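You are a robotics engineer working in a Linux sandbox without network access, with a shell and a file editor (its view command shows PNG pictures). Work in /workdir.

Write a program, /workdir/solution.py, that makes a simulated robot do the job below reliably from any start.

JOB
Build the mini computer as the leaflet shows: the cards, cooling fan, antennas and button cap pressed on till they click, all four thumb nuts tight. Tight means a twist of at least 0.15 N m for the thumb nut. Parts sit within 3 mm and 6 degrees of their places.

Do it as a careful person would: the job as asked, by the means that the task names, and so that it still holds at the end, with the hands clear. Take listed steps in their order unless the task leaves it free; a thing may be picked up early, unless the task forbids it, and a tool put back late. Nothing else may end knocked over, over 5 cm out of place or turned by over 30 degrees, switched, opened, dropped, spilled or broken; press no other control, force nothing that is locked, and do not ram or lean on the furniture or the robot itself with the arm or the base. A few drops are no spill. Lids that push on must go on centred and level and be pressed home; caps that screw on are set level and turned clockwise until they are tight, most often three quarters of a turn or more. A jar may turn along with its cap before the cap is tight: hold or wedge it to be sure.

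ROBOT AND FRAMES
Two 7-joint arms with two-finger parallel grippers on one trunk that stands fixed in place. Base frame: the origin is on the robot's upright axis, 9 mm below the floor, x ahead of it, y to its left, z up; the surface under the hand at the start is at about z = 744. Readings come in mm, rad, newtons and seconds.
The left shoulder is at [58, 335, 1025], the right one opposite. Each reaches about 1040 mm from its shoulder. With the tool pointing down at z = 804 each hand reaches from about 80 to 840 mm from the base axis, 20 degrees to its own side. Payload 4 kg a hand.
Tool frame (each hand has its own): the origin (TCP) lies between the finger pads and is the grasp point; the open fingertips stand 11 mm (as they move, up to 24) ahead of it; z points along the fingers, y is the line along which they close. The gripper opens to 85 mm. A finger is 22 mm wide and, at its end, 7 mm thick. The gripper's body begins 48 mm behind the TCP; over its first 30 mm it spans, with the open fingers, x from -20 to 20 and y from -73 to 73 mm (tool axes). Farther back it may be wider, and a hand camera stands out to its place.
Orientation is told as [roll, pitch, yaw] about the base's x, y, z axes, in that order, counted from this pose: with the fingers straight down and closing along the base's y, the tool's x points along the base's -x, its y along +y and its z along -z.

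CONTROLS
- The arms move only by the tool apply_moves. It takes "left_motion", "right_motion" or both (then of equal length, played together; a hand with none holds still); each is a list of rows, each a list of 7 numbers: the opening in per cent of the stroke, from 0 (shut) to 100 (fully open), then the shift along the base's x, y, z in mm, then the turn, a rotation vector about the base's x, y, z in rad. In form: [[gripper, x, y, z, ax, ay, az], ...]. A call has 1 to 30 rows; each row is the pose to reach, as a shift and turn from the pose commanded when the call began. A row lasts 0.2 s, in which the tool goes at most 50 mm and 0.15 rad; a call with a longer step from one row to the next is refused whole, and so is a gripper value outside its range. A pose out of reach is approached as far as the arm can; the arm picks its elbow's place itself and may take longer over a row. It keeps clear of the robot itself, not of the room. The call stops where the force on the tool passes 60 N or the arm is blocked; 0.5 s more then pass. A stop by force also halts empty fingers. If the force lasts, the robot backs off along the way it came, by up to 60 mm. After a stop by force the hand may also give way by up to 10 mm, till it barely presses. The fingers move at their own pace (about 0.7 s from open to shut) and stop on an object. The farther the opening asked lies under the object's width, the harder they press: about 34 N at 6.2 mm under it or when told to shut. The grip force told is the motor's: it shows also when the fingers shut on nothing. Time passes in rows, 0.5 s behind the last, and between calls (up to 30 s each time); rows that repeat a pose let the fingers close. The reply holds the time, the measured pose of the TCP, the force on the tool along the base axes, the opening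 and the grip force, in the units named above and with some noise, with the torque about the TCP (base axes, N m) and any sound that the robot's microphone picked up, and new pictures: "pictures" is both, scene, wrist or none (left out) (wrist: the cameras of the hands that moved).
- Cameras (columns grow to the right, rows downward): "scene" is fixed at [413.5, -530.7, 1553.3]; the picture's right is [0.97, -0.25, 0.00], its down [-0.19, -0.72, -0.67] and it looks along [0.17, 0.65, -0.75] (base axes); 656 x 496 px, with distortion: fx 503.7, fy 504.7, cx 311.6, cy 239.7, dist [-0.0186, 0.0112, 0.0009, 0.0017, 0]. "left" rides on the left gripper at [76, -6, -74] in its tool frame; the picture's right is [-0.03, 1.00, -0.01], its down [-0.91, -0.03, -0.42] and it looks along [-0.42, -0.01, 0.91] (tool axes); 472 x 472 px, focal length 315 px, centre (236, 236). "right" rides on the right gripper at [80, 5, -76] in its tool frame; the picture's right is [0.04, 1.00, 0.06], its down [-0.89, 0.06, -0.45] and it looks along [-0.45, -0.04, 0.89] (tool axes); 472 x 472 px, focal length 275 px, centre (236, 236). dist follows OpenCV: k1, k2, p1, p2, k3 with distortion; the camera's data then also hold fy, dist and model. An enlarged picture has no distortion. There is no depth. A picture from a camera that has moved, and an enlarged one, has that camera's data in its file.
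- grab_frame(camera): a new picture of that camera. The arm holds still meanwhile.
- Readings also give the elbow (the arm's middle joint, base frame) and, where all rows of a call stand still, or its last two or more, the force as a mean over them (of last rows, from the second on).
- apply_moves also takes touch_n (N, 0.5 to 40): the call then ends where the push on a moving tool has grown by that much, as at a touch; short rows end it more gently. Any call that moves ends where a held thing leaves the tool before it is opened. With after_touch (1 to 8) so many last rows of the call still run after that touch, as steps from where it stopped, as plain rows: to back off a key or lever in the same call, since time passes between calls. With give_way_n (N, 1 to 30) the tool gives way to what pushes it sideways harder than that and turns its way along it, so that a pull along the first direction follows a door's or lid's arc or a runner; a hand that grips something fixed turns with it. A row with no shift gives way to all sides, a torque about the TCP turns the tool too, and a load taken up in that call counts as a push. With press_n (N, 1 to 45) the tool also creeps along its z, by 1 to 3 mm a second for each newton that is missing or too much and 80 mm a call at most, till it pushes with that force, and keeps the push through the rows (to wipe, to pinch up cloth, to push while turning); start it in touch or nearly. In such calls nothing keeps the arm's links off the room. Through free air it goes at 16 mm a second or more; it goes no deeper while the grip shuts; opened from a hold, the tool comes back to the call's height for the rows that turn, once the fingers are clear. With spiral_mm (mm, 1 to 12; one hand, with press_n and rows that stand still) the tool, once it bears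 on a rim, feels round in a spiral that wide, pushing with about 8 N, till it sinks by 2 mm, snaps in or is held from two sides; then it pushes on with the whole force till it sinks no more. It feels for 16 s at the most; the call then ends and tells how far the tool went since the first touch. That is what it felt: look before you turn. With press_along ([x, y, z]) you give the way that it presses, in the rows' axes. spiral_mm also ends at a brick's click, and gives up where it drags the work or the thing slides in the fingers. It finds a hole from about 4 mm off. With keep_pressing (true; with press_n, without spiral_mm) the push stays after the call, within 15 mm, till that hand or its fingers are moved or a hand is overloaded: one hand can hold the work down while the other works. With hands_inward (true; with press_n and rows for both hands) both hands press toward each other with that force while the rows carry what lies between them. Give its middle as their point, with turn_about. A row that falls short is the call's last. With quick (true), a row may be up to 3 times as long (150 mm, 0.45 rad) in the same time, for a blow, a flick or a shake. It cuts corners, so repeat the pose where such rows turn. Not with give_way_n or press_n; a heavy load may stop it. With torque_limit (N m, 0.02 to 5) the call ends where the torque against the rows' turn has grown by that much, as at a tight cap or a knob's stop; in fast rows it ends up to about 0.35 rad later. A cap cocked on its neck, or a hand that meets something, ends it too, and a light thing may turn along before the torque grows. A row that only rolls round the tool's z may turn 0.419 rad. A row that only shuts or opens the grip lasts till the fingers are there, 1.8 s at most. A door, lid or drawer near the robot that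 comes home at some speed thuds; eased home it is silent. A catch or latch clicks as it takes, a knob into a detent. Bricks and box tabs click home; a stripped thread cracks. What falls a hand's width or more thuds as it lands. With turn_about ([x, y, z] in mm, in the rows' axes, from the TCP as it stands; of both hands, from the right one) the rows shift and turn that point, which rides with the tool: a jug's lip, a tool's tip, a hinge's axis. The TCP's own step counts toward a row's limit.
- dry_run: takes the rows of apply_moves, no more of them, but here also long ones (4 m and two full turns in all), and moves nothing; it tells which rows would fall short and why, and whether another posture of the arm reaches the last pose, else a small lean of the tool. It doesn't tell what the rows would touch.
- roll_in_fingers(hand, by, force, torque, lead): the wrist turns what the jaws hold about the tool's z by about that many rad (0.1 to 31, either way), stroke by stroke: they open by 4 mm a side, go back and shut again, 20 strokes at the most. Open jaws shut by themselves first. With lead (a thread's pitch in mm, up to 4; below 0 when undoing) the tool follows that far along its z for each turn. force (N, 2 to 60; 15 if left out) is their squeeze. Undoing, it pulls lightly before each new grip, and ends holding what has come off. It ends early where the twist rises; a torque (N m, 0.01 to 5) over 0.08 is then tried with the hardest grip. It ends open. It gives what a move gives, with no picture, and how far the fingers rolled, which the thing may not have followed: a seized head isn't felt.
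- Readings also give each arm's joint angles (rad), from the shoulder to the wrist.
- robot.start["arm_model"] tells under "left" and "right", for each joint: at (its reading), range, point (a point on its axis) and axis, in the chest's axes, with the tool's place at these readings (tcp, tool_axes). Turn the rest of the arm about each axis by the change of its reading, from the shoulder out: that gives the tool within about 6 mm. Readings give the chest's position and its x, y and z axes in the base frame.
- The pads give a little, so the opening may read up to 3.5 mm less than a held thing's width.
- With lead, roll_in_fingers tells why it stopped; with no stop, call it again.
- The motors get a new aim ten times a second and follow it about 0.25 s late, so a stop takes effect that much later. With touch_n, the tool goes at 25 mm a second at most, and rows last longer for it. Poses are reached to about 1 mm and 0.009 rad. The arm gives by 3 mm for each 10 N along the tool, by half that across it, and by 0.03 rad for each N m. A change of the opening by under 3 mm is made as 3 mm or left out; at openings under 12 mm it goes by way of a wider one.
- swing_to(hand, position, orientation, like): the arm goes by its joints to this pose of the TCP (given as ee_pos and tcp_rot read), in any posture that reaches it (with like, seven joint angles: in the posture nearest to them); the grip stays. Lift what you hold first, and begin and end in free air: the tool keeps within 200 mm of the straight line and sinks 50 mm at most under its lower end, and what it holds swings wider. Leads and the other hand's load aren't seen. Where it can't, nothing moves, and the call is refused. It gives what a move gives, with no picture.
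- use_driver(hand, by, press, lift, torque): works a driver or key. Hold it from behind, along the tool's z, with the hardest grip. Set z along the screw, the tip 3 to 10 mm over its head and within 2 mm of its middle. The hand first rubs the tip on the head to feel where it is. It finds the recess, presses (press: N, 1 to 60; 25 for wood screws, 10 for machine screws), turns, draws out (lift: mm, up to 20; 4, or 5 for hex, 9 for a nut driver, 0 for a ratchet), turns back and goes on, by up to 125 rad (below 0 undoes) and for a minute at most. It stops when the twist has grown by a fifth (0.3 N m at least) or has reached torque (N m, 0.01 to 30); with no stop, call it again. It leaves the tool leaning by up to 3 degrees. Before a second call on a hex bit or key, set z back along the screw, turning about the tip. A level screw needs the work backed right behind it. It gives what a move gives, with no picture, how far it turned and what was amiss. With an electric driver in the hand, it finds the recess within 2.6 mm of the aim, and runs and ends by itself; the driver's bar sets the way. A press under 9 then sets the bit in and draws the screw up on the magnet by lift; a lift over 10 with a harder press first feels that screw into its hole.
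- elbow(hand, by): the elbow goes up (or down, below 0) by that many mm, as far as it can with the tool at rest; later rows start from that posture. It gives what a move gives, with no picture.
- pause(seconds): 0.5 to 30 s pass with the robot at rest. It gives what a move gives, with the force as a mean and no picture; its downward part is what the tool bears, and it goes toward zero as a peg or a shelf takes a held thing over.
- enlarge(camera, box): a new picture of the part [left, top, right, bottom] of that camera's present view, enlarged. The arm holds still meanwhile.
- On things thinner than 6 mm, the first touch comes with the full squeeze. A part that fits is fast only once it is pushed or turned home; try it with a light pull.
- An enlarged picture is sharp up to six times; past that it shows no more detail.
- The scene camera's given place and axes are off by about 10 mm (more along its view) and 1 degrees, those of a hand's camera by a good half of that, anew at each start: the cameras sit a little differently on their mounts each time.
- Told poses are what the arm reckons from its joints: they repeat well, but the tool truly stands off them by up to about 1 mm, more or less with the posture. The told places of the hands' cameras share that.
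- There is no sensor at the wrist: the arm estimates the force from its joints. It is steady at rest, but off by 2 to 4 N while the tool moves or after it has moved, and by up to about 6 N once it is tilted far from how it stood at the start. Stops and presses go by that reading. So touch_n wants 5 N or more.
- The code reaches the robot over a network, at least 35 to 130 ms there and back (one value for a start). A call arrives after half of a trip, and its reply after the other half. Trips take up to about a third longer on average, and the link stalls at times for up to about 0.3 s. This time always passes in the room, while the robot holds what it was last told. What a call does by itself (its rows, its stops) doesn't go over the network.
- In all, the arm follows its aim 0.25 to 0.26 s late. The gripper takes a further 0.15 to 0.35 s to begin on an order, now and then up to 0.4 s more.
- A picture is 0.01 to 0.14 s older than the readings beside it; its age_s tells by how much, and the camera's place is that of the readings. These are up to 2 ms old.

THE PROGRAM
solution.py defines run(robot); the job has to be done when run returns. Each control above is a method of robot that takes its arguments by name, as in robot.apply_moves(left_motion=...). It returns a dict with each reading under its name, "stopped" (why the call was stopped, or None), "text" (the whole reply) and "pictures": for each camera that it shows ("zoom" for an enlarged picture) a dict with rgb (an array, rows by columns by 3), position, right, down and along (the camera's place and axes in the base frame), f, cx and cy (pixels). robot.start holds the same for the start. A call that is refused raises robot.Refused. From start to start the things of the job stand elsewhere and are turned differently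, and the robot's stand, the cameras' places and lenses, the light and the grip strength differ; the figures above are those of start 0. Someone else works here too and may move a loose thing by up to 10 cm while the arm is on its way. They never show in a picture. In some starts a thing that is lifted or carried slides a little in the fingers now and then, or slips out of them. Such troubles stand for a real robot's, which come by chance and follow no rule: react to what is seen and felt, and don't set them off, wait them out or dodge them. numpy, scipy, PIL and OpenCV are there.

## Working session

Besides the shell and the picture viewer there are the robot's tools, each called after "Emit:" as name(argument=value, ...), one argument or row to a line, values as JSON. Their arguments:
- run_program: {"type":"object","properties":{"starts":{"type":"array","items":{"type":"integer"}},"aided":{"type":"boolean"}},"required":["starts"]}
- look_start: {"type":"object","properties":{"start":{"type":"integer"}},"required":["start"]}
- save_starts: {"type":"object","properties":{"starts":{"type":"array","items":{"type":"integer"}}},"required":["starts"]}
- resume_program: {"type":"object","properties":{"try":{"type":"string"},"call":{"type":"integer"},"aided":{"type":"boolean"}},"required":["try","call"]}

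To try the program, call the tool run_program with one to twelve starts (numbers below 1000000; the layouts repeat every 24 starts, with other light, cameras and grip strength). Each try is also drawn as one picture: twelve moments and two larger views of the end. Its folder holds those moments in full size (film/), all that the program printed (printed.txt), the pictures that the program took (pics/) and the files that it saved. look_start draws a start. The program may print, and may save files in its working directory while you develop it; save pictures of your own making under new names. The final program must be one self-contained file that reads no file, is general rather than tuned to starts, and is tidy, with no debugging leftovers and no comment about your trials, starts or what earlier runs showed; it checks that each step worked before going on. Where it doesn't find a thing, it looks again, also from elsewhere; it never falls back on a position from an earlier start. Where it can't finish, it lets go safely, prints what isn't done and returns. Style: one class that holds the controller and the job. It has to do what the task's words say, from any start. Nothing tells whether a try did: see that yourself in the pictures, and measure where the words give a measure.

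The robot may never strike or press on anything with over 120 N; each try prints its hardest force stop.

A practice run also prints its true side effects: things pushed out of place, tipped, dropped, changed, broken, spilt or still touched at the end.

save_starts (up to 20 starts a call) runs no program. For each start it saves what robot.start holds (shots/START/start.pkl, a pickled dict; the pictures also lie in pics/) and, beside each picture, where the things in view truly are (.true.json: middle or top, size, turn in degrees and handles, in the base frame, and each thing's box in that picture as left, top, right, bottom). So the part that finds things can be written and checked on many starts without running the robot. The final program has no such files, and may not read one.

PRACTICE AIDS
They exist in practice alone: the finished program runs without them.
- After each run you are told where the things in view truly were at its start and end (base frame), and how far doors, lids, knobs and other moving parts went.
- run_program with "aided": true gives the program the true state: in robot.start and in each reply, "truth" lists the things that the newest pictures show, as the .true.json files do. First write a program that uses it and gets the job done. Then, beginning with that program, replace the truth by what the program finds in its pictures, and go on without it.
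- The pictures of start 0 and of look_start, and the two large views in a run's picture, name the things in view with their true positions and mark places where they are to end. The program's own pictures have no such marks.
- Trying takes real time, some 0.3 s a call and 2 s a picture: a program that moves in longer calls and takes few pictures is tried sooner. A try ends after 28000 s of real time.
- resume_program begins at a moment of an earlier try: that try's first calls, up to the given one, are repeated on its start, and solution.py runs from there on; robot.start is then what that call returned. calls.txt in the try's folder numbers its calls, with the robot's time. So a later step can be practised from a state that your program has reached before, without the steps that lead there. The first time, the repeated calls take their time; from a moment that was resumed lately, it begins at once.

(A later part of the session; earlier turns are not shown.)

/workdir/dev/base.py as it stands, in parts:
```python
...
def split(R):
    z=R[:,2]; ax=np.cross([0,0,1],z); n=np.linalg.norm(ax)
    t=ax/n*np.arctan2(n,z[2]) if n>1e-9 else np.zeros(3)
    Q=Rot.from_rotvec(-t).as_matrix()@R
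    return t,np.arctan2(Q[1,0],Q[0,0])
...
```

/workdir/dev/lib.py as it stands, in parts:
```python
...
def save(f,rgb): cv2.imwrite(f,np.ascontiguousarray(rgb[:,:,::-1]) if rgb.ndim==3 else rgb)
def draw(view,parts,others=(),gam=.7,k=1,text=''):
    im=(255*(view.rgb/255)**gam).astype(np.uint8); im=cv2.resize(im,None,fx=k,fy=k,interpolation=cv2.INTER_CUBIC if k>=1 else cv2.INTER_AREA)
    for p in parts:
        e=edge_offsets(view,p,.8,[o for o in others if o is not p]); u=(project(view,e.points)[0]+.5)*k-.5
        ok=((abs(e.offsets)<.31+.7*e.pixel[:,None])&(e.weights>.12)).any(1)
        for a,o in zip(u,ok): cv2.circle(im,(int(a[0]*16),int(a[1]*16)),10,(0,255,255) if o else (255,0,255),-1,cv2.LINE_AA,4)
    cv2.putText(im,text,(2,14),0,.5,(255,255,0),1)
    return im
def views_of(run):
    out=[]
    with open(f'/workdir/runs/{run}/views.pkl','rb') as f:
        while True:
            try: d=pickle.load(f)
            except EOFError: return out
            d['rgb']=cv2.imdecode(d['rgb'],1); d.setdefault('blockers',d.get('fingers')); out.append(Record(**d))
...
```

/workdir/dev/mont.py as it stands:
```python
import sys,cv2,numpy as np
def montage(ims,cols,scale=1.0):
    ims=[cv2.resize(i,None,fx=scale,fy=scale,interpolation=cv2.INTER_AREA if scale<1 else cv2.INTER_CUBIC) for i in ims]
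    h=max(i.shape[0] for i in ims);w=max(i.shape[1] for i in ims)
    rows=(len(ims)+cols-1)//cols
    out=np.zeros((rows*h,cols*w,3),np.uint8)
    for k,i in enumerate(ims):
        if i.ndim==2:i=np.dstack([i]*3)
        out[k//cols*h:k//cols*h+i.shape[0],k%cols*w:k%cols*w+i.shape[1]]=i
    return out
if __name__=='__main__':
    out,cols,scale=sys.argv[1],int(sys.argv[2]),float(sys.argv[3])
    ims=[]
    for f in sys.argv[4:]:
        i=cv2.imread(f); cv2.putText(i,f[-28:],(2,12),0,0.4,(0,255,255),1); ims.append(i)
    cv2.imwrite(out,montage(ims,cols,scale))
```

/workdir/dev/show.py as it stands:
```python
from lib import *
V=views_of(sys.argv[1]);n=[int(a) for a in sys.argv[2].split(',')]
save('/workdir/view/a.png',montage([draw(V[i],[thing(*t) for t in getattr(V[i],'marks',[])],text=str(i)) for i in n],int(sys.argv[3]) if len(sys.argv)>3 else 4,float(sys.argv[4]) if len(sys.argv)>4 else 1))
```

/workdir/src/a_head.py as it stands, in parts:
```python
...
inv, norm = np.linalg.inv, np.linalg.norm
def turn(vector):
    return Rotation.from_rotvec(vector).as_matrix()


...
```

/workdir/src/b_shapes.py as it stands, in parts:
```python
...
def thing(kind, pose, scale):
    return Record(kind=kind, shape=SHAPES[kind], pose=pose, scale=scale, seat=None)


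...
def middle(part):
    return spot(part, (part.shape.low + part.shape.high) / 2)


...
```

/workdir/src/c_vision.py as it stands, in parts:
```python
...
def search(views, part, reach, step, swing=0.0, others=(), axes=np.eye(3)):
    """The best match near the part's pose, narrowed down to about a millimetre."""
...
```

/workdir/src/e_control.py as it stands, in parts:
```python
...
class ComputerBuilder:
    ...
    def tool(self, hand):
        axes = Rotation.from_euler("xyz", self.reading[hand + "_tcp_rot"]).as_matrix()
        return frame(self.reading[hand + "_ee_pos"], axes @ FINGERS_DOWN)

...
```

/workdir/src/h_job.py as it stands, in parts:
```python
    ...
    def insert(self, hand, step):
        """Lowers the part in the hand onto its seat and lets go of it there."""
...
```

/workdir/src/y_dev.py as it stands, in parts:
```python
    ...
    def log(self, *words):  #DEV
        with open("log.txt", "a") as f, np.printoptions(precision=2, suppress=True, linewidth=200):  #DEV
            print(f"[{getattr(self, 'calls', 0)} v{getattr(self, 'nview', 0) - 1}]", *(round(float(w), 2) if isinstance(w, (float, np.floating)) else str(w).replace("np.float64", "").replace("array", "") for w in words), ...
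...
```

Emit:
run_program(
  starts=[11,16,19,20,4,5,9,10],
  aided=true,
)

```text
start 11: the program ran to its end; ended at 721 s after 389 calls; force stops 0; side effects: none; picture: runs/020_start11/film.png
truly, at the start (base frame, mm): base plate middle [442.0, 0.0, 778.0], turned 98.0 degrees; main board middle [758.0, 267.0, 747.0], turned -167.0 degrees; processor middle [625.0, -240.0, 755.0], turned -111.0 degrees; heat sink middle [567.0, 487.0, 750.0], turned 35.0 degrees; top plate middle [544.0, 234.0, 746.0], turned -83.0 degrees; spacer middle [865.0, -361.0, 760.0], turned -118.0 degrees; spacer middle [549.0, -155.0, 760.0], turned -38.0 degrees; spacer middle [600.0, -307.0, 768.0], turned -65.0 degrees; spacer middle [554.0, -430.0, 760.0], turned -115.0 degrees; memory stick middle [701.0, -72.0, 760.0], turned -89.0 degrees; memory stick middle [702.0, -110.0, 760.0], turned -89.0 degrees; storage card middle [702.0, -147.0, 760.0], turned -89.0 degrees; network card middle [623.0, -111.0, 760.0], turned -89.0 degrees; cooling fan middle [795.0, 430.0, 743.0], turned 15.0 degrees; thumb nut middle [610.0, -4.0, 743.0], turned 49.0 degrees; thumb nut middle [732.0, -428.0, 743.0], turned -97.0 degrees
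truly, at the end (base frame, mm): base plate middle [441.0, 2.0, 778.0], turned 98.0 degrees; main board middle [442.0, 2.0, 765.0], turned 98.0 degrees; processor middle [444.0, -9.0, 760.0], turned -82.0 degrees; heat sink middle [554.0, 467.0, 750.0], turned 11.0 degrees; top plate middle [544.0, 234.0, 746.0], turned -83.0 degrees; spacer middle [657.0, -280.0, 751.0], turned -66.0 degrees; spacer middle [544.0, -149.0, 760.0], turned -60.0 degrees; spacer middle [549.0, -217.0, 760.0], turned -78.0 degrees; spacer middle [497.0, -247.0, 743.0], turned 7.0 degrees; memory stick middle [630.0, -46.0, 747.0], turned 91.0 degrees; memory stick middle [436.0, 40.0, 773.0], turned -82.0 degrees; storage card middle [539.0, -32.0, 750.0], turned -1.0 degrees; network card middle [542.0, -81.0, 749.0], turned 0.0 degrees; cooling fan middle [751.0, 420.0, 743.0], turned -42.0 degrees; thumb nut middle [476.0, -6.0, 765.0], turned 23.0 degrees; thumb nut middle [731.0, -443.0, 743.0], turned -124.0 degrees
The computer is built.

start 16: the program ran to its end; ended at 732 s after 401 calls; force stops 0; side effects: none; picture: runs/020_start16/film.png
truly, at the start (base frame, mm): base plate middle [464.0, 11.0, 778.0], turned -29.0 degrees; main board middle [612.0, 268.0, 746.0], turned -93.0 degrees; processor middle [629.0, -377.0, 755.0], turned 95.0 degrees; heat sink middle [732.0, 410.0, 749.0], turned -120.0 degrees; top plate middle [826.0, 224.0, 746.0], turned 5.0 degrees; spacer middle [785.0, 85.0, 760.0], turned -141.0 degrees; spacer middle [715.0, 6.0, 760.0], turned -2.0 degrees; spacer middle [542.0, -183.0, 760.0], turned -94.0 degrees; spacer middle [510.0, -387.0, 760.0], turned 147.0 degrees; memory stick middle [707.0, -199.0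, 760.0], turned -89.0 degrees; memory stick middle [707.0, -237.0, 760.0], turned -89.0 degrees; storage card middle [708.0, -275.0, 760.0], turned -89.0 degrees; network card middle [627.0, -238.0, 760.0], turned -89.0 degrees; cooling fan middle [475.0, 223.0, 742.0], turned -134.0 degrees; thumb nut middle [666.0, -8.0, 742.0], turned 31.0 degrees; thumb nut middle [663.0, -63.0, 742.0], turned -29.0 degrees
truly, at the end (base frame, mm): base plate middle [464.0, 11.0, 778.0], turned -29.0 degrees; main board middle [464.0, 12.0, 765.0], turned -29.0 degrees; processor middle [452.0, 18.0, 760.0], turned 151.0 degrees; heat sink middle [684.0, 405.0, 749.0], turned -84.0 degrees; top plate middle [826.0, 224.0, 746.0], turned 5.0 degrees; spacer middle [614.0, -75.0, 743.0], turned 5.0 degrees; spacer middle [571.0, 78.0, 743.0], turned 89.0 degrees; spacer middle [480.0, -113.0, 743.0], turned 122.0 degrees; spacer middle [427.0, 49.0, 763.0], turned 146.0 degrees; memory stick middle [691.0, -162.0, 743.0], turned 91.0 degrees; memory stick middle [497.0, -7.0, 773.0], turned -29.0 degrees; storage card middle [577.0, -125.0, 739.0], turned -97.0 degrees; network card middle [696.0, -10.0, 739.0], turned 69.0 degrees; cooling fan middle [460.0, 178.0, 742.0], turned -94.0 degrees; thumb nut middle [581.0, 3.0, 742.0], turned -125.0 degrees; thumb nut middle [654.0, 51.0, 747.0], turned -138.0 degrees
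The computer is built.

start 19: the program ran to its end; ended at 731 s after 387 calls; force stops 0; side effects: none; picture: runs/020_start19/film.png
truly, at the start (base frame, mm): base plate middle [432.0, 51.0, 774.0], turned -49.0 degrees; main board middle [772.0, 332.0, 744.0], turned -89.0 degrees; processor middle [587.0, -241.0, 752.0], turned 86.0 degrees; heat sink middle [596.0, 110.0, 747.0], turned -91.0 degrees; top plate middle [480.0, 386.0, 744.0], turned -153.0 degrees; spacer middle [593.0, 238.0, 757.0], turned -108.0 degrees; spacer middle [583.0, -170.0, 764.0], turned -51.0 degrees; spacer middle [765.0, -135.0, 757.0], turned -82.0 degrees; spacer middle [827.0, -260.0, 757.0], turned 148.0 degrees; memory stick middle [667.0, -87.0, 757.0], turned -93.0 degrees; memory stick middle [665.0, -122.0, 757.0], turned -93.0 degrees; storage card middle [663.0, -158.0, 757.0], turned -93.0 degrees; network card middle [591.0, -118.0, 757.0], turned -93.0 degrees; cooling fan middle [877.0, 392.0, 740.0], turned -86.0 degrees; thumb nut middle [643.0, 186.0, 740.0], turned 71.0 degrees; thumb nut middle [360.0, -151.0, 740.0], turned -45.0 degrees
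truly, at the end (base frame, mm): base plate middle [434.0, 45.0, 774.0], turned -51.0 degrees; main board middle [435.0, 45.0, 761.0], turned -51.0 degrees; heat sink middle [572.0, 96.0, 747.0], turned -54.0 degrees; top plate middle [480.0, 386.0, 744.0], turned -153.0 degrees; spacer middle [500.0, 153.0, 741.0], turned -127.0 degrees; spacer middle [540.0, -153.0, 741.0], turned -160.0 degrees; spacer middle [759.0, -127.0, 741.0], turned -166.0 degrees; spacer middle [525.0, -35.0, 741.0], turned -131.0 degrees; memory stick middle [701.0, -99.0, 749.0], turned 93.0 degrees; memory stick middle [457.0, 17.0, 769.0], turned -51.0 degrees; cooling fan middle [599.0, 199.0, 740.0], turned -145.0 degrees; thumb nut middle [219.0, -141.0, 744.0], turned -45.0 degrees; thumb nut middle [500.0, -67.0, 740.0], turned 110.0 degrees; thumb nut middle [451.0, -204.0, 744.0], turned -1.0 degrees; antenna middle [675.0, -249.0, 748.0], turned -3.0 degrees; antenna middle [493.0, -200.0, 740.0], turned -102.0 degrees
The computer is built.

start 20: the program ran to its end; ended at 708 s after 389 calls; force stops 0; side effects: none; picture: runs/020_start20/film.png
truly, at the start (base frame, mm): base plate middle [544.0, 11.0, 764.0], turned -177.0 degrees; main board middle [504.0, 315.0, 735.0], turned -169.0 degrees; processor middle [715.0, -246.0, 743.0], turned 89.0 degrees; heat sink middle [676.0, 216.0, 738.0], turned -9.0 degrees; top plate middle [857.0, 400.0, 735.0], turned 97.0 degrees; spacer middle [714.0, -178.0, 755.0], turned -165.0 degrees; spacer middle [537.0, -99.0, 747.0], turned 147.0 degrees; spacer middle [500.0, -116.0, 747.0], turned -30.0 degrees; spacer middle [659.0, -263.0, 747.0], turned -130.0 degrees; memory stick middle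 [804.0, -102.0, 748.0], turned -97.0 degrees; memory stick middle [800.0, -137.0, 748.0], turned -97.0 degrees; storage card middle [795.0, -171.0, 748.0], turned -97.0 degrees; network card middle [728.0, -127.0, 748.0], turned -97.0 degrees; cooling fan middle [506.0, 497.0, 731.0], turned 0.0 degrees; thumb nut middle [559.0, 125.0, 731.0], turned -73.0 degrees; thumb nut middle [616.0, -142.0, 731.0], turned 110.0 degrees
truly, at the end (base frame, mm): base plate middle [547.0, 10.0, 764.0], turned -179.0 degrees; main board middle [548.0, 9.0, 752.0], turned -179.0 degrees; processor middle [559.0, 10.0, 748.0], turned 91.0 degrees; heat sink middle [513.0, 141.0, 738.0], turned -4.0 degrees; top plate middle [857.0, 400.0, 735.0], turned 97.0 degrees; spacer middle [564.0, -64.0, 732.0], turned 91.0 degrees; spacer middle [501.0, 19.0, 766.0], turned 106.0 degrees; spacer middle [553.0, 39.0, 766.0], turned -88.0 degrees; spacer middle [691.0, -171.0, 732.0], turned -8.0 degrees; memory stick middle [666.0, -13.0, 734.0], turned -83.0 degrees; memory stick middle [513.0, 8.0, 759.0], turned 1.0 degrees; storage card middle [653.0, -138.0, 728.0], turned -81.0 degrees; network card middle [557.0, -3.0, 754.0], turned -179.0 degrees; cooling fan middle [538.0, 338.0, 731.0], turned -6.0 degrees; thumb nut middle [570.0, -22.0, 755.0], turned -154.0 degrees; thumb nut middle [576.0, 565.0, 731.0], turned -127.0 degrees
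The computer is built.

start 4: the program ran to its end; ended at 545 s after 285 calls; force stops 0; side effects: none; picture: runs/020_start4/film.png
truly, at the start (base frame, mm): base plate middle [573.0, 159.0, 770.0], turned 178.0 degrees; main board middle [815.0, 324.0, 739.0], turned 86.0 degrees; processor middle [631.0, -238.0, 748.0], turned 129.0 degrees; heat sink middle [581.0, 353.0, 742.0], turned 80.0 degrees; top plate middle [370.0, 260.0, 739.0], turned -78.0 degrees; spacer middle [491.0, -24.0, 753.0], turned -148.0 degrees; spacer middle [669.0, -387.0, 753.0], turned -37.0 degrees; spacer middle [456.0, -162.0, 753.0], turned -143.0 degrees; spacer middle [899.0, -259.0, 753.0], turned 15.0 degrees; memory stick middle [656.0, -49.0, 753.0], turned -74.0 degrees; memory stick middle [666.0, -85.0, 753.0], turned -74.0 degrees; storage card middle [677.0, -121.0, 753.0], turned -74.0 degrees; network card middle [591.0, -106.0, 753.0], turned -74.0 degrees; cooling fan middle [735.0, 525.0, 735.0], turned 22.0 degrees; thumb nut middle [503.0, 12.0, 735.0], turned -3.0 degrees; thumb nut middle [732.0, 35.0, 735.0], turned 90.0 degrees
truly, at the end (base frame, mm): base plate middle [575.0, 159.0, 770.0], turned 178.0 degrees; main board middle [576.0, 159.0, 758.0], turned -2.0 degrees; heat sink middle [564.0, 160.0, 769.0], turned 88.0 degrees; top plate middle [370.0, 260.0, 739.0], turned -78.0 degrees; spacer middle [652.0, 216.0, 773.0], turned -150.0 degrees; spacer middle [499.0, 102.0, 773.0], turned -6.0 degrees; spacer middle [502.0, 220.0, 773.0], turned -115.0 degrees; spacer middle [899.0, -259.0, 753.0], turned 15.0 degrees; memory stick middle [613.0, 158.0, 765.0], turned 178.0 degrees; memory stick middle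 [637.0, 157.0, 765.0], turned -1.0 degrees; storage card middle [511.0, 161.0, 765.0], turned -1.0 degrees; network card middle [562.0, 108.0, 765.0], turned -2.0 degrees; cooling fan middle [564.0, 161.0, 783.0], turned -2.0 degrees; thumb nut middle [503.0, 12.0, 735.0], turned -3.0 degrees; thumb nut middle [732.0, 35.0, 735.0], turned 90.0 degrees; thumb nut middle [670.0, 359.0, 735.0], turned -133.0 degrees
Stopped: neither hand can take the spacer.  Not done: spacer, top plate, thumb nut, thumb nut, thumb nut, thumb nut, button cap, antenna, antenna.

start 5: the program ran to its end; ended at 760 s after 362 calls; force stops 0; side effects: mc lid is still touched; picture: runs/020_start5/film.png
truly, at the start (base frame, mm): base plate middle [634.0, -45.0, 769.0], turned -85.0 degrees; main board middle [809.0, 206.0, 740.0], turned -1.0 degrees; processor middle [660.0, -405.0, 748.0], turned 82.0 degrees; heat sink middle [714.0, 394.0, 743.0], turned 143.0 degrees; top plate middle [609.0, 158.0, 739.0], turned 43.0 degrees; spacer middle [329.0, -270.0, 752.0], turned -65.0 degrees; spacer middle [480.0, -365.0, 752.0], turned -131.0 degrees; spacer middle [762.0, -143.0, 752.0], turned -95.0 degrees; spacer middle [365.0, -379.0, 752.0], turned -100.0 degrees; memory stick middle [754.0, -254.0, 753.0], turned -99.0 degrees; memory stick middle [748.0, -288.0, 753.0], turned -99.0 degrees; storage card middle [742.0, -323.0, 753.0], turned -99.0 degrees; network card middle [675.0, -276.0, 753.0], turned -99.0 degrees; cooling fan middle [655.0, 303.0, 736.0], turned 27.0 degrees; thumb nut middle [526.0, -145.0, 736.0], turned -129.0 degrees; thumb nut middle [605.0, -381.0, 736.0], turned -106.0 degrees
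truly, at the end (base frame, mm): base plate middle [634.0, -45.0, 769.0], turned -85.0 degrees; main board middle [633.0, -44.0, 757.0], turned -84.0 degrees; heat sink middle [633.0, -33.0, 768.0], turned 96.0 degrees; top plate middle [388.0, 403.0, 1024.0], turned 9.0 degrees; spacer middle [719.0, 12.0, 736.0], turned 92.0 degrees; spacer middle [747.0, -101.0, 736.0], turned 13.0 degrees; spacer middle [584.0, -120.0, 771.0], turned -94.0 degrees; spacer middle [572.0, 20.0, 771.0], turned -125.0 degrees; memory stick middle [639.0, -102.0, 764.0], turned -85.0 degrees; memory stick middle [637.0, -80.0, 764.0], turned -84.0 degrees; storage card middle [627.0, 16.0, 764.0], turned -84.0 degrees; network card middle [584.0, -38.0, 764.0], turned -84.0 degrees; cooling fan middle [634.0, -33.0, 781.0], turned 5.0 degrees; thumb nut middle [526.0, -145.0, 736.0], turned -129.0 degrees; thumb nut middle [605.0, -381.0, 736.0], turned -106.0 degrees; thumb nut middle [819.0, 403.0, 736.0], turned -88.0 degrees
Stopped: the top plate doesn't go into its seat.  Not done: top plate, thumb nut, thumb nut, thumb nut, thumb nut, button cap, antenna, antenna.

start 9: the program ran to its end; ended at 1527 s after 501 calls; force stops 0; side effects: none; picture: runs/020_start9/film.png
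truly, at the start (base frame, mm): base plate middle [605.0, -54.0, 778.0], turned -73.0 degrees; main board middle [369.0, 98.0, 749.0], turned -4.0 degrees; processor middle [688.0, -327.0, 757.0], turned -82.0 degrees; heat sink middle [636.0, 225.0, 751.0], turned 134.0 degrees; top plate middle [865.0, 216.0, 748.0], turned -175.0 degrees; spacer middle [751.0, -78.0, 761.0], turned -27.0 degrees; spacer middle [507.0, -320.0, 761.0], turned 135.0 degrees; spacer middle [829.0, -75.0, 761.0], turned -127.0 degrees; spacer middle [547.0, -304.0, 761.0], turned 116.0 degrees; memory stick middle [727.0, -151.0, 762.0], turned -78.0 degrees; memory stick middle [735.0, -186.0, 762.0], turned -78.0 degrees; storage card middle [742.0, -220.0, 762.0], turned -78.0 degrees; network card middle [663.0, -201.0, 762.0], turned -78.0 degrees; cooling fan middle [452.0, -76.0, 745.0], turned 173.0 degrees; thumb nut middle [481.0, 33.0, 745.0], turned -174.0 degrees; thumb nut middle [544.0, -210.0, 745.0], turned 106.0 degrees
truly, at the end (base frame, mm): base plate middle [605.0, -51.0, 778.0], turned -72.0 degrees; main board middle [606.0, -51.0, 766.0], turned 108.0 degrees; top plate middle [606.0, -51.0, 811.0], turned -72.0 degrees; spacer middle [681.0, -101.0, 780.0], turned 123.0 degrees; thumb nut middle [637.0, 34.0, 810.0], turned 29.0 degrees; thumb nut middle [680.0, -101.0, 811.0], turned -60.0 degrees; thumb nut middle [573.0, -135.0, 817.0], turned 46.0 degrees; thumb nut middle [530.0, -1.0, 810.0], turned -103.0 degrees; antenna middle [779.0, -347.0, 785.0], turned -48.0 degrees; antenna middle [748.0, -335.0, 785.0], turned -11.0 degrees
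Stopped: the fingertips found nothing to press on.  Not done: thumb nut, button cap, antenna, antenna.

start 10: the program ran to its end; ended at 1968 s after 566 calls; force stops 0; side effects: none; picture: runs/020_start10/film.png
truly, at the start (base frame, mm): base plate middle [613.0, -71.0, 777.0], turned 18.0 degrees; main board middle [401.0, 46.0, 748.0], turned -42.0 degrees; processor middle [598.0, -358.0, 756.0], turned -112.0 degrees; heat sink middle [719.0, 273.0, 751.0], turned 150.0 degrees; top plate middle [860.0, 208.0, 747.0], turned -82.0 degrees; spacer middle [779.0, -429.0, 760.0], turned 155.0 degrees; spacer middle [591.0, -296.0, 768.0], turned -93.0 degrees; spacer middle [772.0, -132.0, 760.0], turned -29.0 degrees; spacer middle [531.0, -405.0, 760.0], turned -26.0 degrees; memory stick middle [698.0, -215.0, 761.0], turned -102.0 degrees; memory stick middle [691.0, -250.0, 761.0], turned -102.0 degrees; storage card middle [684.0, -285.0, 761.0], turned -102.0 degrees; network card middle [618.0, -235.0, 761.0], turned -102.0 degrees; cooling fan middle [674.0, 171.0, 744.0], turned -95.0 degrees; thumb nut middle [475.0, 341.0, 744.0], turned -153.0 degrees; thumb nut middle [805.0, -164.0, 744.0], turned -168.0 degrees
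truly, at the end (base frame, mm): base plate middle [615.0, -72.0, 777.0], turned 17.0 degrees; main board middle [615.0, -73.0, 765.0], turned 17.0 degrees; top plate middle [616.0, -73.0, 811.0], turned 17.0 degrees; spacer middle [563.0, -147.0, 779.0], turned 172.0 degrees; spacer middle [531.0, -39.0, 779.0], turned -97.0 degrees; spacer middle [668.0, 3.0, 779.0], turned -9.0 degrees; storage card middle [556.0, -91.0, 772.0], turned -163.0 degrees; thumb nut middle [531.0, -38.0, 810.0], turned -7.0 degrees; thumb nut middle [563.0, -147.0, 810.0], turned 142.0 degrees; thumb nut middle [700.0, -106.0, 810.0], turned -10.0 degrees; antenna middle [633.0, -12.0, 844.0], turned -31.0 degrees; antenna middle [568.0, -31.0, 843.0], turned -82.0 degrees; purple patch lead middle [373.0, -705.0, 741.0]; purple plug middle [458.0, -704.0, 744.0], turned -104.0 degrees; purple plug middle [440.0, -751.0, 744.0], turned -104.0 degrees
The computer is built.
```

```bash
cd /workdir; for s in 4 5 9 10; do echo "--- $s"; grep -h -E "TROUBLE|SLID|spiral|arm can't|tight way|short of|pressed|thud|rolled:.*stopped" runs/020_start$s/log.txt | cut -c1-170; done
```

```text
--- 4
[87 v31] SLID 6.61
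[116 v36] pressed True [ 0.53 -0.39 -0.45] [-5.3, 0.7, 20.6]
[136 v41] spiral [ 0.33  0.25 -0.38] [0.4, -2.5, 0.2]
[136 v41] pressed True [ 0.33  0.25 -0.38] [0.4, -2.5, 0.2]
[158 v46] pressed True [ 1.53 -0.7  -0.41] [-14.2, 6.7, 45.3]
[178 v51] pressed True [ 0.8   1.13 -0.42] [-3.4, -4.7, 20.5]
[218 v62] pressed True [ 0.49 -0.91  1.1 ] [-6.9, 1.7, 21.4]
[282 v81] TROUBLE neither hand can take the spacer
[283 v81] TROUBLE neither hand can take the spacer
[283 v81] TROUBLE neither hand can take the spacer
[283 v81] TROUBLE neither hand can take the spacer
[283 v81] TROUBLE neither hand can take the spacer
--- 5
[89 v32] SLID 4.34
[116 v37] pressed True [ 0.3   0.14 -0.66] [-10.6, -5.3, 21.1]
[134 v42] pressed True [ 0.55  0.08 -0.5 ] [-2.8, -1.1, 1.3]
[155 v47] pressed True [ 0.2 -0.5 -0.9] [-15.4, -12.1, 44.6]
[175 v52] pressed True [-0.53  0.08 -0.62] [-9.6, -6.3, 20.8]
[217 v63] pressed True [0.26 0.12 0.8 ] [-9.2, 6.1, 33.3]
[234 v69] SLID 17.6
[238 v69] spiral [ 1.91  0.45 31.27] [0.2, -0.4, 0.7]
[255 v75] SLID 15.84
[259 v75] spiral [  6.04  -1.16 -15.57] [0.1, 0.8, 2.4]
[281 v81] spiral [0.4  0.08 0.08] [-0.1, 0.7, -0.1]
[322 v93] spiral [-0.08 -2.48 13.78] [1.9, 3.3, 5.5]
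[322 v93] TROUBLE the top plate doesn't go into its seat
[331 v96] spiral [11.32  1.58 13.48] [-1.5, 0.3, 2.8]
[331 v96] TROUBLE the top plate doesn't go into its seat
[340 v99] spiral [-2.35  2.94 12.02] [2.7, 2.6, 2.4]
[340 v99] TROUBLE the top plate doesn't go into its seat
[349 v102] spiral [-1.03 -1.17 13.42] [-2.1, 0.2, 3.5]
[349 v102] TROUBLE the top plate doesn't go into its seat
[358 v105] spiral [-0.65 -2.44 13.23] [1.7, 3.3, 4.2]
[358 v105] TROUBLE the top plate doesn't go into its seat
--- 9
[71 v27] spiral [0.46 1.74 1.66] [2.0, 0.5, 5.6]
[83 v30] SLID 5.62
[107 v35] TROUBLE stopped in row 4 (right hand): the held thing left the tool; the commanded pose is now the measured one
[131 v43] spiral [-0.96 -1.59 -0.99] [-0.3, -0.2, 0.7]
[131 v43] pressed True [-0.96 -1.59 -0.99] [-0.3, -0.2, 0.7]
[150 v48] pressed True [-0.42 -0.03 -0.84] [-8.5, -4.4, 20.6]
[170 v53] pressed True [ 0.04 -0.19 -0.83] [-12.3, -5.8, 33.3]
[188 v58] pressed True [-0.52 -0.6  -0.42] [-2.2, -1.2, 2.8]
[230 v69] pressed True [ 0.47  0.41 -0.51] [-15.2, -7.1, 44.7]
[379 v110] roll_in_fingers fingers rolled: 9.634 | strokes: 6 | stopped: the twist at the wrist rose to the torque asked for
[418 v119] roll_in_fingers fingers rolled: 1.641 | strokes: 3 | stopped: the twist at the wrist rose to the torque asked for
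[433 v123] SLID 2.51
[441 v126] spiral [-2.29  1.69 -2.27] [-0.6, -1.3, 2.9]
[458 v128] roll_in_fingers fingers rolled: 2.845 | strokes: 3 | stopped: the twist at the wrist rose to the torque asked for
[486 v136] TROUBLE the fingertips found nothing to press on
[489 v136] TROUBLE the fingertips found nothing to press on
[492 v136] TROUBLE the fingertips found nothing to press on
[495 v136] TROUBLE the fingertips found nothing to press on
[498 v136] TROUBLE the fingertips found nothing to press on
--- 10
[89 v30] SLID 2.93
[119 v37] pressed True [ 0.3   0.21 -0.34] [-5.7, -0.9, 20.2]
[138 v42] pressed True [ 0.11  0.7  -0.62] [-6.3, -2.4, 20.7]
[157 v47] pressed True [-0.5   0.21 -0.74] [-7.2, -2.5, 20.2]
[176 v52] spiral [-1.76  0.56 -0.94] [2.3, 2.4, 0.5]
[176 v52] pressed True [-1.76  0.56 -0.94] [2.3, 2.4, 0.5]
[218 v63] pressed True [ 0.74 -0.63 -0.75] [-14.8, 11.0, 44.7]
[239 v69] spiral [-0.43 -0.78 -0.13] [1.4, 1.8, 0.7]
[259 v75] spiral [ 0.72 -0.47  0.04] [2.6, 3.5, 5.6]
[298 v87] spiral [-2.25 -2.08  0.1 ] [0.1, 1.1, 0.5]
[305 v89] TROUBLE the top plate isn't where it was
[347 v103] SLID 5.52
[396 v113] TROUBLE the fingertips found nothing to press on
[409 v114] roll_in_fingers fingers rolled: 15.027 | strokes: 7 | stopped: the twist at the wrist rose to the torque asked for
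[423 v118] SLID 3.0
[448 v123] roll_in_fingers fingers rolled: 5.393 | strokes: 5 | stopped: the twist at the wrist rose to the torque asked for
[477 v131] TROUBLE the fingertips found nothing to press on
[480 v131] TROUBLE the fingertips found nothing to press on
[494 v132] roll_in_fingers fingers rolled: 0.908 | strokes: 3 | stopped: the twist at the wrist rose to the torque asked for
[517 v138] pressed True [-0.31  0.16 -0.  ] [-7.5, -3.1, 19.7]
[539 v143] pressed True [ 1.35  0.97 -0.09] [-12.0, -6.2, 44.7]
[561 v148] pressed False [ 3.2   1.71 -0.49] [-9.6, -5.0, 44.3]
```

```bash
cd /workdir && awk -F'[][ ]' '$2>=219 && $2<=262' runs/020_start5/log.txt | cut -c1-200; cd dev; python3 show.py 020_start5 65,66,68,69,70,72,74,75 4 0.7
```

```text
[220 v64] seated [-0.6  -0.08  0.8 ] [-0.14  0.65  0.03] 0.7
[220 v64] ===== spacer
[220 v64] plan right 4 0.15 [ 480.22 -365.25  730.1 ] [ 697.07 -109.23  749.16] ((-3.141592653589746), ([-0.  , -0.15,  0.  ])) ((-3.0509595173480077), ([ 0.01, -0.15,  0.  ]))
[224 v65] look spacer [ 0.03 -0.29  0.  ] -0.0 0.64 1.0
[228 v65] gripped 13.1 13.34 94.7 [0.49 0.35 0.89]
[230 v66] hold spacer [ 0.   -0.27  0.25] [-0.01 -0.04 -0.41] 0.72 [11.02 -9.95 -0.44] [-0.04 -0.13  8.28] 0.65 w 13.1
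[230 v66] lookout 0.26 [-31.05 -31.05   0.  ]
[232 v67] work main board [-0.34 -0.44] -0.06 0.52 0.82 268
[233 v68] mark posts [-0.45 -0.34] -0.0 1.0 34
[234 v69] hold spacer [ 0.   -0.02  0.09] [ 0.01  0.08 -0.1 ] 0.67 [11.17 -9.67 -1.15] [-0.09 -0.64  8.16] 0.72 w 13.1
[234 v69] SLID 17.6
[237 v69] apply_moves stopped in row 10 (right hand): TOUCH
[237 v69] touch [ 0.41 -0.15 45.87] [-0.4, -0.5, 0.8]
[238 v69] apply_moves the right tool went since the first touch: [1.7, 0.6, -14.4] | stopped in row 6 (right hand): it sank and bears again, or is held from two sides; the commanded pose is now the me
[238 v69] spiral [ 1.91  0.45 31.27] [0.2, -0.4, 0.7]
[241 v70] seated [-0.37 -0.53  5.78] [ 0.05 -0.31 -0.  ] 0.49
[241 v70] ===== spacer
[241 v70] plan left 3 0.22 [ 329.06 -269.5   730.1 ] [683.59  30.44 749.16] ((2.0943951023932392), ([-0.13, -0.07,  0.  ])) ((2.7076073156231573), ([-0.06, -0.14,  0.  ]))
[245 v71] look spacer [ 0.64 -0.64  0.  ] -0.0 0.69 1.0
[249 v71] gripped 13.1 13.34 94.1 [ 0.15 -0.36  0.58]
[251 v72] hold spacer [ 0.01  0.64 -0.26] [ 0.01  0.03 -0.58] 0.75 [10.09 -8.63 -0.26] [0.02 0.16 7.12] 0.75 w 13.1
[251 v72] lookout 0.15 [-31.05 -31.05   0.  ]
[253 v73] work main board [0.21 0.36] 0.01 0.58 0.95 282
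[254 v74] mark posts [-0.08 -0.07] 0.0 0.88 84
[255 v75] hold spacer [0.   0.07 0.18] [0.02 0.11 0.  ] 0.73 [  5.94 -10.54  -0.11] [ 0.17  0.7  -9.53] 0.77 w 13.1
[255 v75] SLID 15.84
[258 v75] apply_moves stopped in row 19 (left hand): TOUCH
[258 v75] touch [ 3.14  0.54 16.53] [3.0, 0.8, 0.3]
[259 v75] apply_moves the left tool went since the first touch: [2.1, -1.7, -27.2] | stopped in row 6 (left hand): it sank and bears again, or is held from two sides; the commanded pose is now the mea
[259 v75] spiral [  6.04  -1.16 -15.57] [0.1, 0.8, 2.4]
[262 v76] seated [ 1.83  0.37 -3.94] [ 0.25 -0.26  0.  ] 0.19
[262 v76] ===== spacer
[262 v76] plan right 2 0.19 [ 364.45 -378.49  730.1 ] [571.69  20.65 749.16] ((3.1415926535897816), ([-0.  ,  0.15,  0.  ])) ((-1.4810186364157962), ([-0.15, -0.01,  0.  ]))
```

View /workdir/view/a.png

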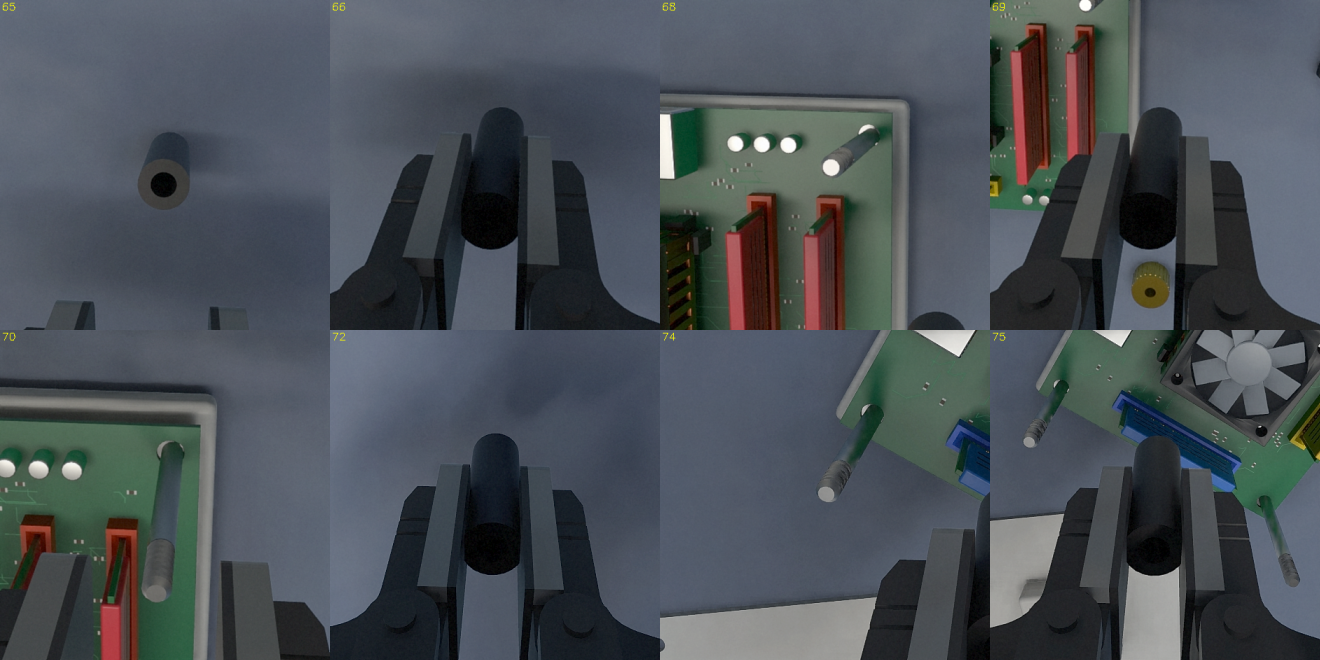

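```bash
cd /workdir/dev && cat > t_slide.py <<'E'
from lib import *
def holds(run):
    V=views_of(run);L=open(f'/workdir/runs/{run}/log.txt').read()
    for m in re.finditer(r'\[(\d+) v(\d+)\] (hold|gripped)',L):
        yield m[3],V[int(m[2])]
if __name__=='__main__':
  for run in sys.argv[1:]:
    print('\n---',run,end='');first=None;line='';big=0
    for w,v in [*holds(run),('gripped',0)]:
        if w=='gripped':
            if big: print('\n',line,end='')
            first=None;line='';big=0;continue
        k,ih,s=v.held[0]
        if first is None: first=ih;line=k;d0=None
        c=middle(thing(k,v.tool@first,s));T=[t for t in v.truth or [] if t['name']==k and norm(t['centre']-c)<30]
        if T:
            d=v.tool[:3,:3].T@(T[0]['centre']-c);line+=f' v{v.number} {d.round(1)}'
            if d0 is None: d0=d
            big|=norm(d-d0)>1.6 or norm(d)>2.2
E
python3 - <<'E'
import sys;sys.path.insert(0,'/workdir/dev')
from lib import *
V=views_of('020_start5');print(V[69].truth)
E
python3 t_slide.py 020_start{4,5,9,10,11,16,19,20}
```

```text
[{'name': 'base plate', 'centre': [634.0, -45.0, 769.0], 'size': [164.0, 135.0, 77.0], 'yaw': -85.0, 'tilt': 0, 'foot_top_z': [730.0, 807.0]}, {'name': 'main board', 'centre': [634.0, -44.0, 757.0], 'size': [156.0, 128.0, 19.0], 'yaw': -85.0, 'tilt': 0, 'foot_top_z': [747.0, 766.0]}, {'name': 'processor', 'centre': [629.0, -33.0, 754.0], 'size': [32.0, 32.0, 5.0], 'yaw': 95.0, 'tilt': 4, 'foot_top_z': [750.0, 757.0]}, {'name': 'heat sink', 'centre': [633.0, -33.0, 768.0], 'size': [48.0, 48.0, 25.0], 'yaw': 95.0, 'tilt': 4, 'foot_top_z': [754.0, 782.0]}, {'name': 'top plate', 'centre': [609.0, 158.0, 739.0], 'size': [164.0, 135.0, 18.0], 'yaw': 43.0, 'tilt': 0, 'foot_top_z': [730.0, 748.0]}, {'name': 'spacer', 'centre': [329.0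, -270.0, 752.0], 'size': [13.0, 13.0, 44.0], 'yaw': -65.0, 'tilt': 0, 'foot_top_z': [730.0, 774.0]}, {'name': 'spacer', 'centre': [666.0, -140.0, 852.0], 'size': [13.0, 13.0, 44.0], 'yaw': -126.0, 'tilt': 0, 'foot_top_z': [830.0, 874.0]}, {'name': 'spacer', 'centre': [762.0, -143.0, 752.0], 'size': [13.0, 13.0, 44.0], 'yaw': -95.0, 'tilt': 0, 'foot_top_z': [730.0, 774.0]}, {'name': 'spacer', 'centre': [365.0, -379.0, 752.0], 'size': [13.0, 13.0, 44.0], 'yaw': -100.0, 'tilt': 0, 'foot_top_z': [730.0, 774.0]}, {'name': 'memory stick', 'centre': [639.0, -102.0, 764.0], 'size': [5.0, 65.0, 30.0], 'yaw': -85.0, 'tilt': 0, 'foot_top_z': [749.0, 779.0]}, {'name': 'memory stick', 'centre': [637.0, -79.0, 764.0], 'size': [5.0, 65.0, 30.0], 'yaw': -85.0, 'tilt': 0, 'foot_top_z': [749.0, 779.0]}, {'name': 'storage card', 'centre': [629.0, 16.0, 764.0], 'size': [5.0, 57.0, 30.0], 'yaw': -85.0, 'tilt': 0, 'foot_top_z': [749.0, 779.0]}, {'name': 'network card', 'centre': [585.0, -37.0, 764.0], 'size': [42.0, 5.0, 30.0], 'yaw': -85.0, 'tilt': 0, 'foot_top_z': [749.0, 779.0]}, {'name': 'cooling fan', 'centre': [634.0, -33.0, 781.0], 'size': [48.0, 48.0, 11.0], 'yaw': 5.0, 'tilt': 4, 'foot_top_z': [773.0, 788.0]}, {'name': 'thumb nut', 'centre': [526.0, -145.0, 736.0], 'size': [21.0, 21.0, 11.0], 'yaw': -129.0, 'tilt': 0, 'foot_top_z': [730.0, 742.0]}, {'name': 'thumb nut', 'centre': [605.0, -381.0, 736.0], 'size': [21.0, 21.0, 11.0], 'yaw': -106.0, 'tilt': 0, 'foot_top_z': [730.0, 742.0]}]

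--- 020_start4
 processor v29 [ 0.8  0.  -0.7] v31 [ 1.6 -0.1 -1.6]
 memory stick v34 [-2.6  0.3 -0.5] v36 [-2.1 -0.3 -0.1]
--- 020_start5
--- 020_start9
 top plate v99 [1.  0.1 0.9] v102 [-0.8  0.1  0.9]
--- 020_start10
 processor v30 [-0.  -0.6 -0.1] v32 [ 0.9 -0.6  2.4]
--- 020_start11
 spacer v49 [ 4.8  0.5 -7.9]
--- 020_start16
 cooling fan v88 [ 2.3  0.4 -0.4]
--- 020_start19
--- 020_start20
```

```bash
cd /workdir/dev && cat > t_cpu.py <<'E'
from lib import *
for run in sys.argv[1:]:
    V=views_of(run);last=None;print('---',run)
    for v in V:
        T={t['name']:t for t in v.truth or []}
        if 'processor' in T and 'main board' in T:
            p,b=T['processor'],T['main board'];d=turn(-np.radians(b['yaw'])*Z)@np.subtract(p['centre'],b['centre'])
            if norm(d)<30 and (last is None or p['tilt']!=last): print(v.number,d.round(1),p['tilt'],(p['yaw']-b['yaw']+45)%90-45,np.subtract(p['foot_top_z'],b['foot_top_z'][0]));last=p['tilt']
    L=open(f'/workdir/runs/{run}/log.txt').read();L=L[L.index('===== processor'):L.index('===== memory')]
    print(''.join(l[:150]+'\n' for l in L.split('\n') if re.search('gripped|hold|touch|settle|seated|TROUBLE',l)),end='')
E
python3 t_cpu.py 020_start{4,5,9,10,11,16,19,20}
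```

```text
--- 020_start4
32 [-11.9  -3.4  -4. ] 4 0.0 [ 3. 10.]
[81 v28] gripped 34.5 34.21 68.4 [-0.06  0.23  0.8 ]
[83 v29] hold processor [-0.02  0.05  0.53] [-0.19  0.03 -1.92] 0.74 [-1.52  1.37 -0.01] [-0.19 -0.01 -0.94] 0.9 w 34.5
[87 v31] hold processor [-0.01  0.47  0.03] [-1.18  0.37 -1.31] 0.47 [-2.36  4.42 -0.54] [-0.2  -0.09  6.5 ] 0.53 w 34.5
[90 v31] touch [0.39 0.25 1.37] [2.2, -2.8, 4.5]
[95 v31] settle [0.95 0.83 1.22] [2.6, -2.1, 2.5]
[96 v31] settled [0.75 0.53 1.12] [3.3, -0.4, 4.3]
[98 v32] seated [-0.38 -0.43  6.34] [-1.14  0.16  0.08] 0.52
--- 020_start5
33 [-11.3  -3.   -3. ] 4 0.0 [ 3. 10.]
[84 v29] gripped 32.3 32.41 94.6 [ 0.21  0.33 -0.33]
[86 v30] hold processor [-0.08  1.3   0.46] [ 0.07  0.07 -2.57] 0.66 [-1.01  2.09  0.48] [-0.29 -0.19 -2.22] 0.68 w 32.3
[89 v32] hold processor [-0.08  1.55 -0.26] [0.43 0.   0.46] 0.52 [-1.03  2.6  -0.21] [ 1.21 -1.07  6.67] 0.64 w 32.3
[92 v32] touch [ 0.36 -0.04  0.57] [-1.1, -1.5, 3.8]
[97 v32] settle [1.09 0.27 0.07] [-0.5, -1.0, -0.7]
[98 v32] settled [0.69 0.77 0.07] [0.1, 0.2, 1.7]
[100 v33] seated [-1.91  0.2   4.02] [-0.27  0.86 -0.15] 0.71
--- 020_start9
33 [-10.1   1.   -4. ] 0 0.0 [3. 8.]
[81 v29] gripped 31.2 32.48 56.8 [0.36 0.04 1.46]
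[83 v30] hold processor [-0.02 -0.17  0.14] [ 0.32 -0.11 -2.  ] 0.49 [-1.23 -1.03  0.37] [ -1.75   0.43 -13.68] 0.53 w 31.2
[86 v32] hold processor [-0.02 -0.26 -0.24] [-0.22  0.09  0.77] 0.56 [ 0.28  0.07 -0.21] [-0.    0.13  4.5 ] 0.53 w 31.2
[89 v32] touch [0.41 0.62 1.28] [-0.6, 1.5, 5.5]
[94 v32] settle [0.39 0.63 0.2 ] [-0.8, 1.8, 1.0]
[95 v32] settled [ 0.79  0.63 -1.1 ] [1.9, 0.9, 2.4]
[97 v33] seated [-0.35  0.27  1.64] [0.07 0.56 0.02] 0.88
--- 020_start10
33 [-13.9  -0.5  -3. ] 4 0.0 [ 3. 10.]
43 [-13.6   0.2  -3. ] 3 1.0 [ 3. 10.]
[87 v29] gripped 32.8 32.77 86.9 [ 0.22 -0.19  0.51]
[89 v30] hold processor [-0.02 -0.92  0.49] [-0.06  0.16 -0.99] 0.65 [-2.35  0.8   0.22] [0.09 0.38 1.14] 0.73 w 32.8
[92 v32] hold processor [0.04 1.38 0.43] [ 0.34 -0.02  3.53] 0.61 [ 4.71  2.23 -0.36] [0.55 0.66 4.14] 0.51 w 29.9
[95 v32] touch [-0.1  -0.66  1.34] [-1.0, 0.2, 4.6]
[100 v32] settle [ 0.78 -0.03 -0.49] [1.4, 1.9, 1.5]
[101 v32] settled [ 0.78 -0.53 -0.69] [2.2, 0.3, 2.3]
[103 v33] seated [-1.35 -0.12  5.19] [-0.33  0.89  0.44] 0.66
--- 020_start11
33 [-12.2  -0.3  -5. ] 0 0.0 [3. 8.]
[83 v29] gripped 34.4 34.6 90.5 [-0.3  -0.45  1.06]
[85 v30] hold processor [-0.04 -0.64  0.07] [-0.26  0.15 -0.6 ] 0.63 [-2.62  2.1  -0.47] [ 0.51  0.14 -2.34] 0.58 w 34.4
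[88 v32] hold processor [ 0.01 -0.34 -0.  ] [-0.01 -0.14 -2.38] 0.55 [-3.69  1.15 -0.79] [ 0.46 -0.06 -8.93] 0.56 w 34.4
[91 v32] touch [ 0.   -0.2  -0.95] [0.0, -0.5, 2.4]
[97 v32] settle [-0.15 -0.59  0.54] [0.1, 0.2, 1.4]
[98 v32] settled [-0.35 -0.49 -0.46] [2.1, 0.0, -0.3]
[100 v33] seated [1.45 1.04 3.65] [-0.07  0.42 -0.1 ] 0.79
--- 020_start16
33 [-12.5  -0.1  -5. ] 0 -1.0 [3. 8.]
[84 v29] gripped 35.3 35.14 31.1 [ 0.09 -0.29  1.  ]
[86 v30] hold processor [-0.06 -0.17 -0.83] [ 0.08  0.05 -1.16] 0.58 [-2.26  2.39 -0.64] [ 0.35  0.46 -2.52] 0.64 w 35.3
[90 v32] hold processor [-0.02 -0.04  0.03] [0.05 0.22 0.2 ] 0.58 [-0.5   1.2   0.05] [ 0.18  0.65 -3.29] 0.53 w 35.3
[93 v32] touch [-0.18 -0.84  2.08] [1.2, 0.4, 2.7]
[98 v32] settle [-0.38  0.56  1.51] [1.4, 0.2, 2.9]
[99 v32] settled [-0.38  0.16  0.31] [1.3, 1.0, 0.5]
[101 v33] seated [-1.8   0.94  1.83] [-0.88  0.6  -0.37] 0.85
--- 020_start19
33 [-15.3  -3.   -2. ] 0 4.0 [ 5. 10.]
[85 v29] gripped 32.4 32.62 60.6 [-0.01 -0.3   0.52]
[87 v30] hold processor [-0.06 -0.44 -0.03] [-0.04  0.15 -2.05] 0.82 [-0.87  0.12  0.01] [-0.07  0.04 -1.62] 0.83 w 32.4
[90 v32] hold processor [-0.04  0.74 -0.27] [-0.06  0.08 -0.44] 0.54 [-2.33  5.68  0.09] [0.61 0.18 8.92] 0.58 w 32.4
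[93 v32] touch [0.54 0.75 2.32] [-0.1, 0.7, 1.8]
[94 v32] apply_moves the right tool went since the first touch: [1.4, -2.2, -1.2]
[99 v32] settle [0.78 0.26 1.66] [-0.1, -0.3, 2.4]
[100 v32] settled [0.48 0.36 1.56] [1.1, -1.3, 4.2]
[102 v33] seated [ 3.37 -0.13  3.13] [-0.13  0.08  1.85] 0.43
--- 020_start20
33 [-11.    1.2  -4. ] 0 0.0 [2. 7.]
[83 v29] gripped 31.6 31.89 76.6 [-0.05  0.04  0.64]
[85 v30] hold processor [-0.06 -0.23  0.54] [-0.22  0.11  0.05] 0.64 [-1.16  0.7   0.46] [-0.28 -0.02  0.43] 0.75 w 31.6
[88 v32] hold processor [-0.02  0.05  0.16] [-0.66  0.11 -0.95] 0.4 [10.66 12.92 -1.29] [ 1.05 -0.49 14.81] 0.35 w 31.6
[91 v32] touch [ 0.55  0.54 -0.91] [-1.5, 0.9, 3.2]
[96 v32] settle [ 0.72 -0.12 -0.56] [-0.9, 0.5, 3.5]
[97 v32] settled [ 0.92 -0.72 -0.56] [-0.3, 1.2, 3.9]
[99 v33] seated [3.15 0.74 4.67] [ 0.4   0.43 -0.06] 0.95
```

```bash
cd /workdir/dev && cat > t.py <<'E'
from lib import *
out=[]
for s,ns in ((5,(29,30,32,33)),(10,(29,30,32,33)),(20,(29,30,32,33))):
    V=views_of(f'020_start{s}')
    for n in ns:
        v=V[n];P=[thing(k,v.tool@V[ns[1]].held[0][1],sc) for k,ih,sc in v.held]
        out.append(draw(v,P,text=f'{s} {n}'))
save('/workdir/view/a.png',montage(out,4,.85))
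E
python3 t.py
```

```text
(no output)
```

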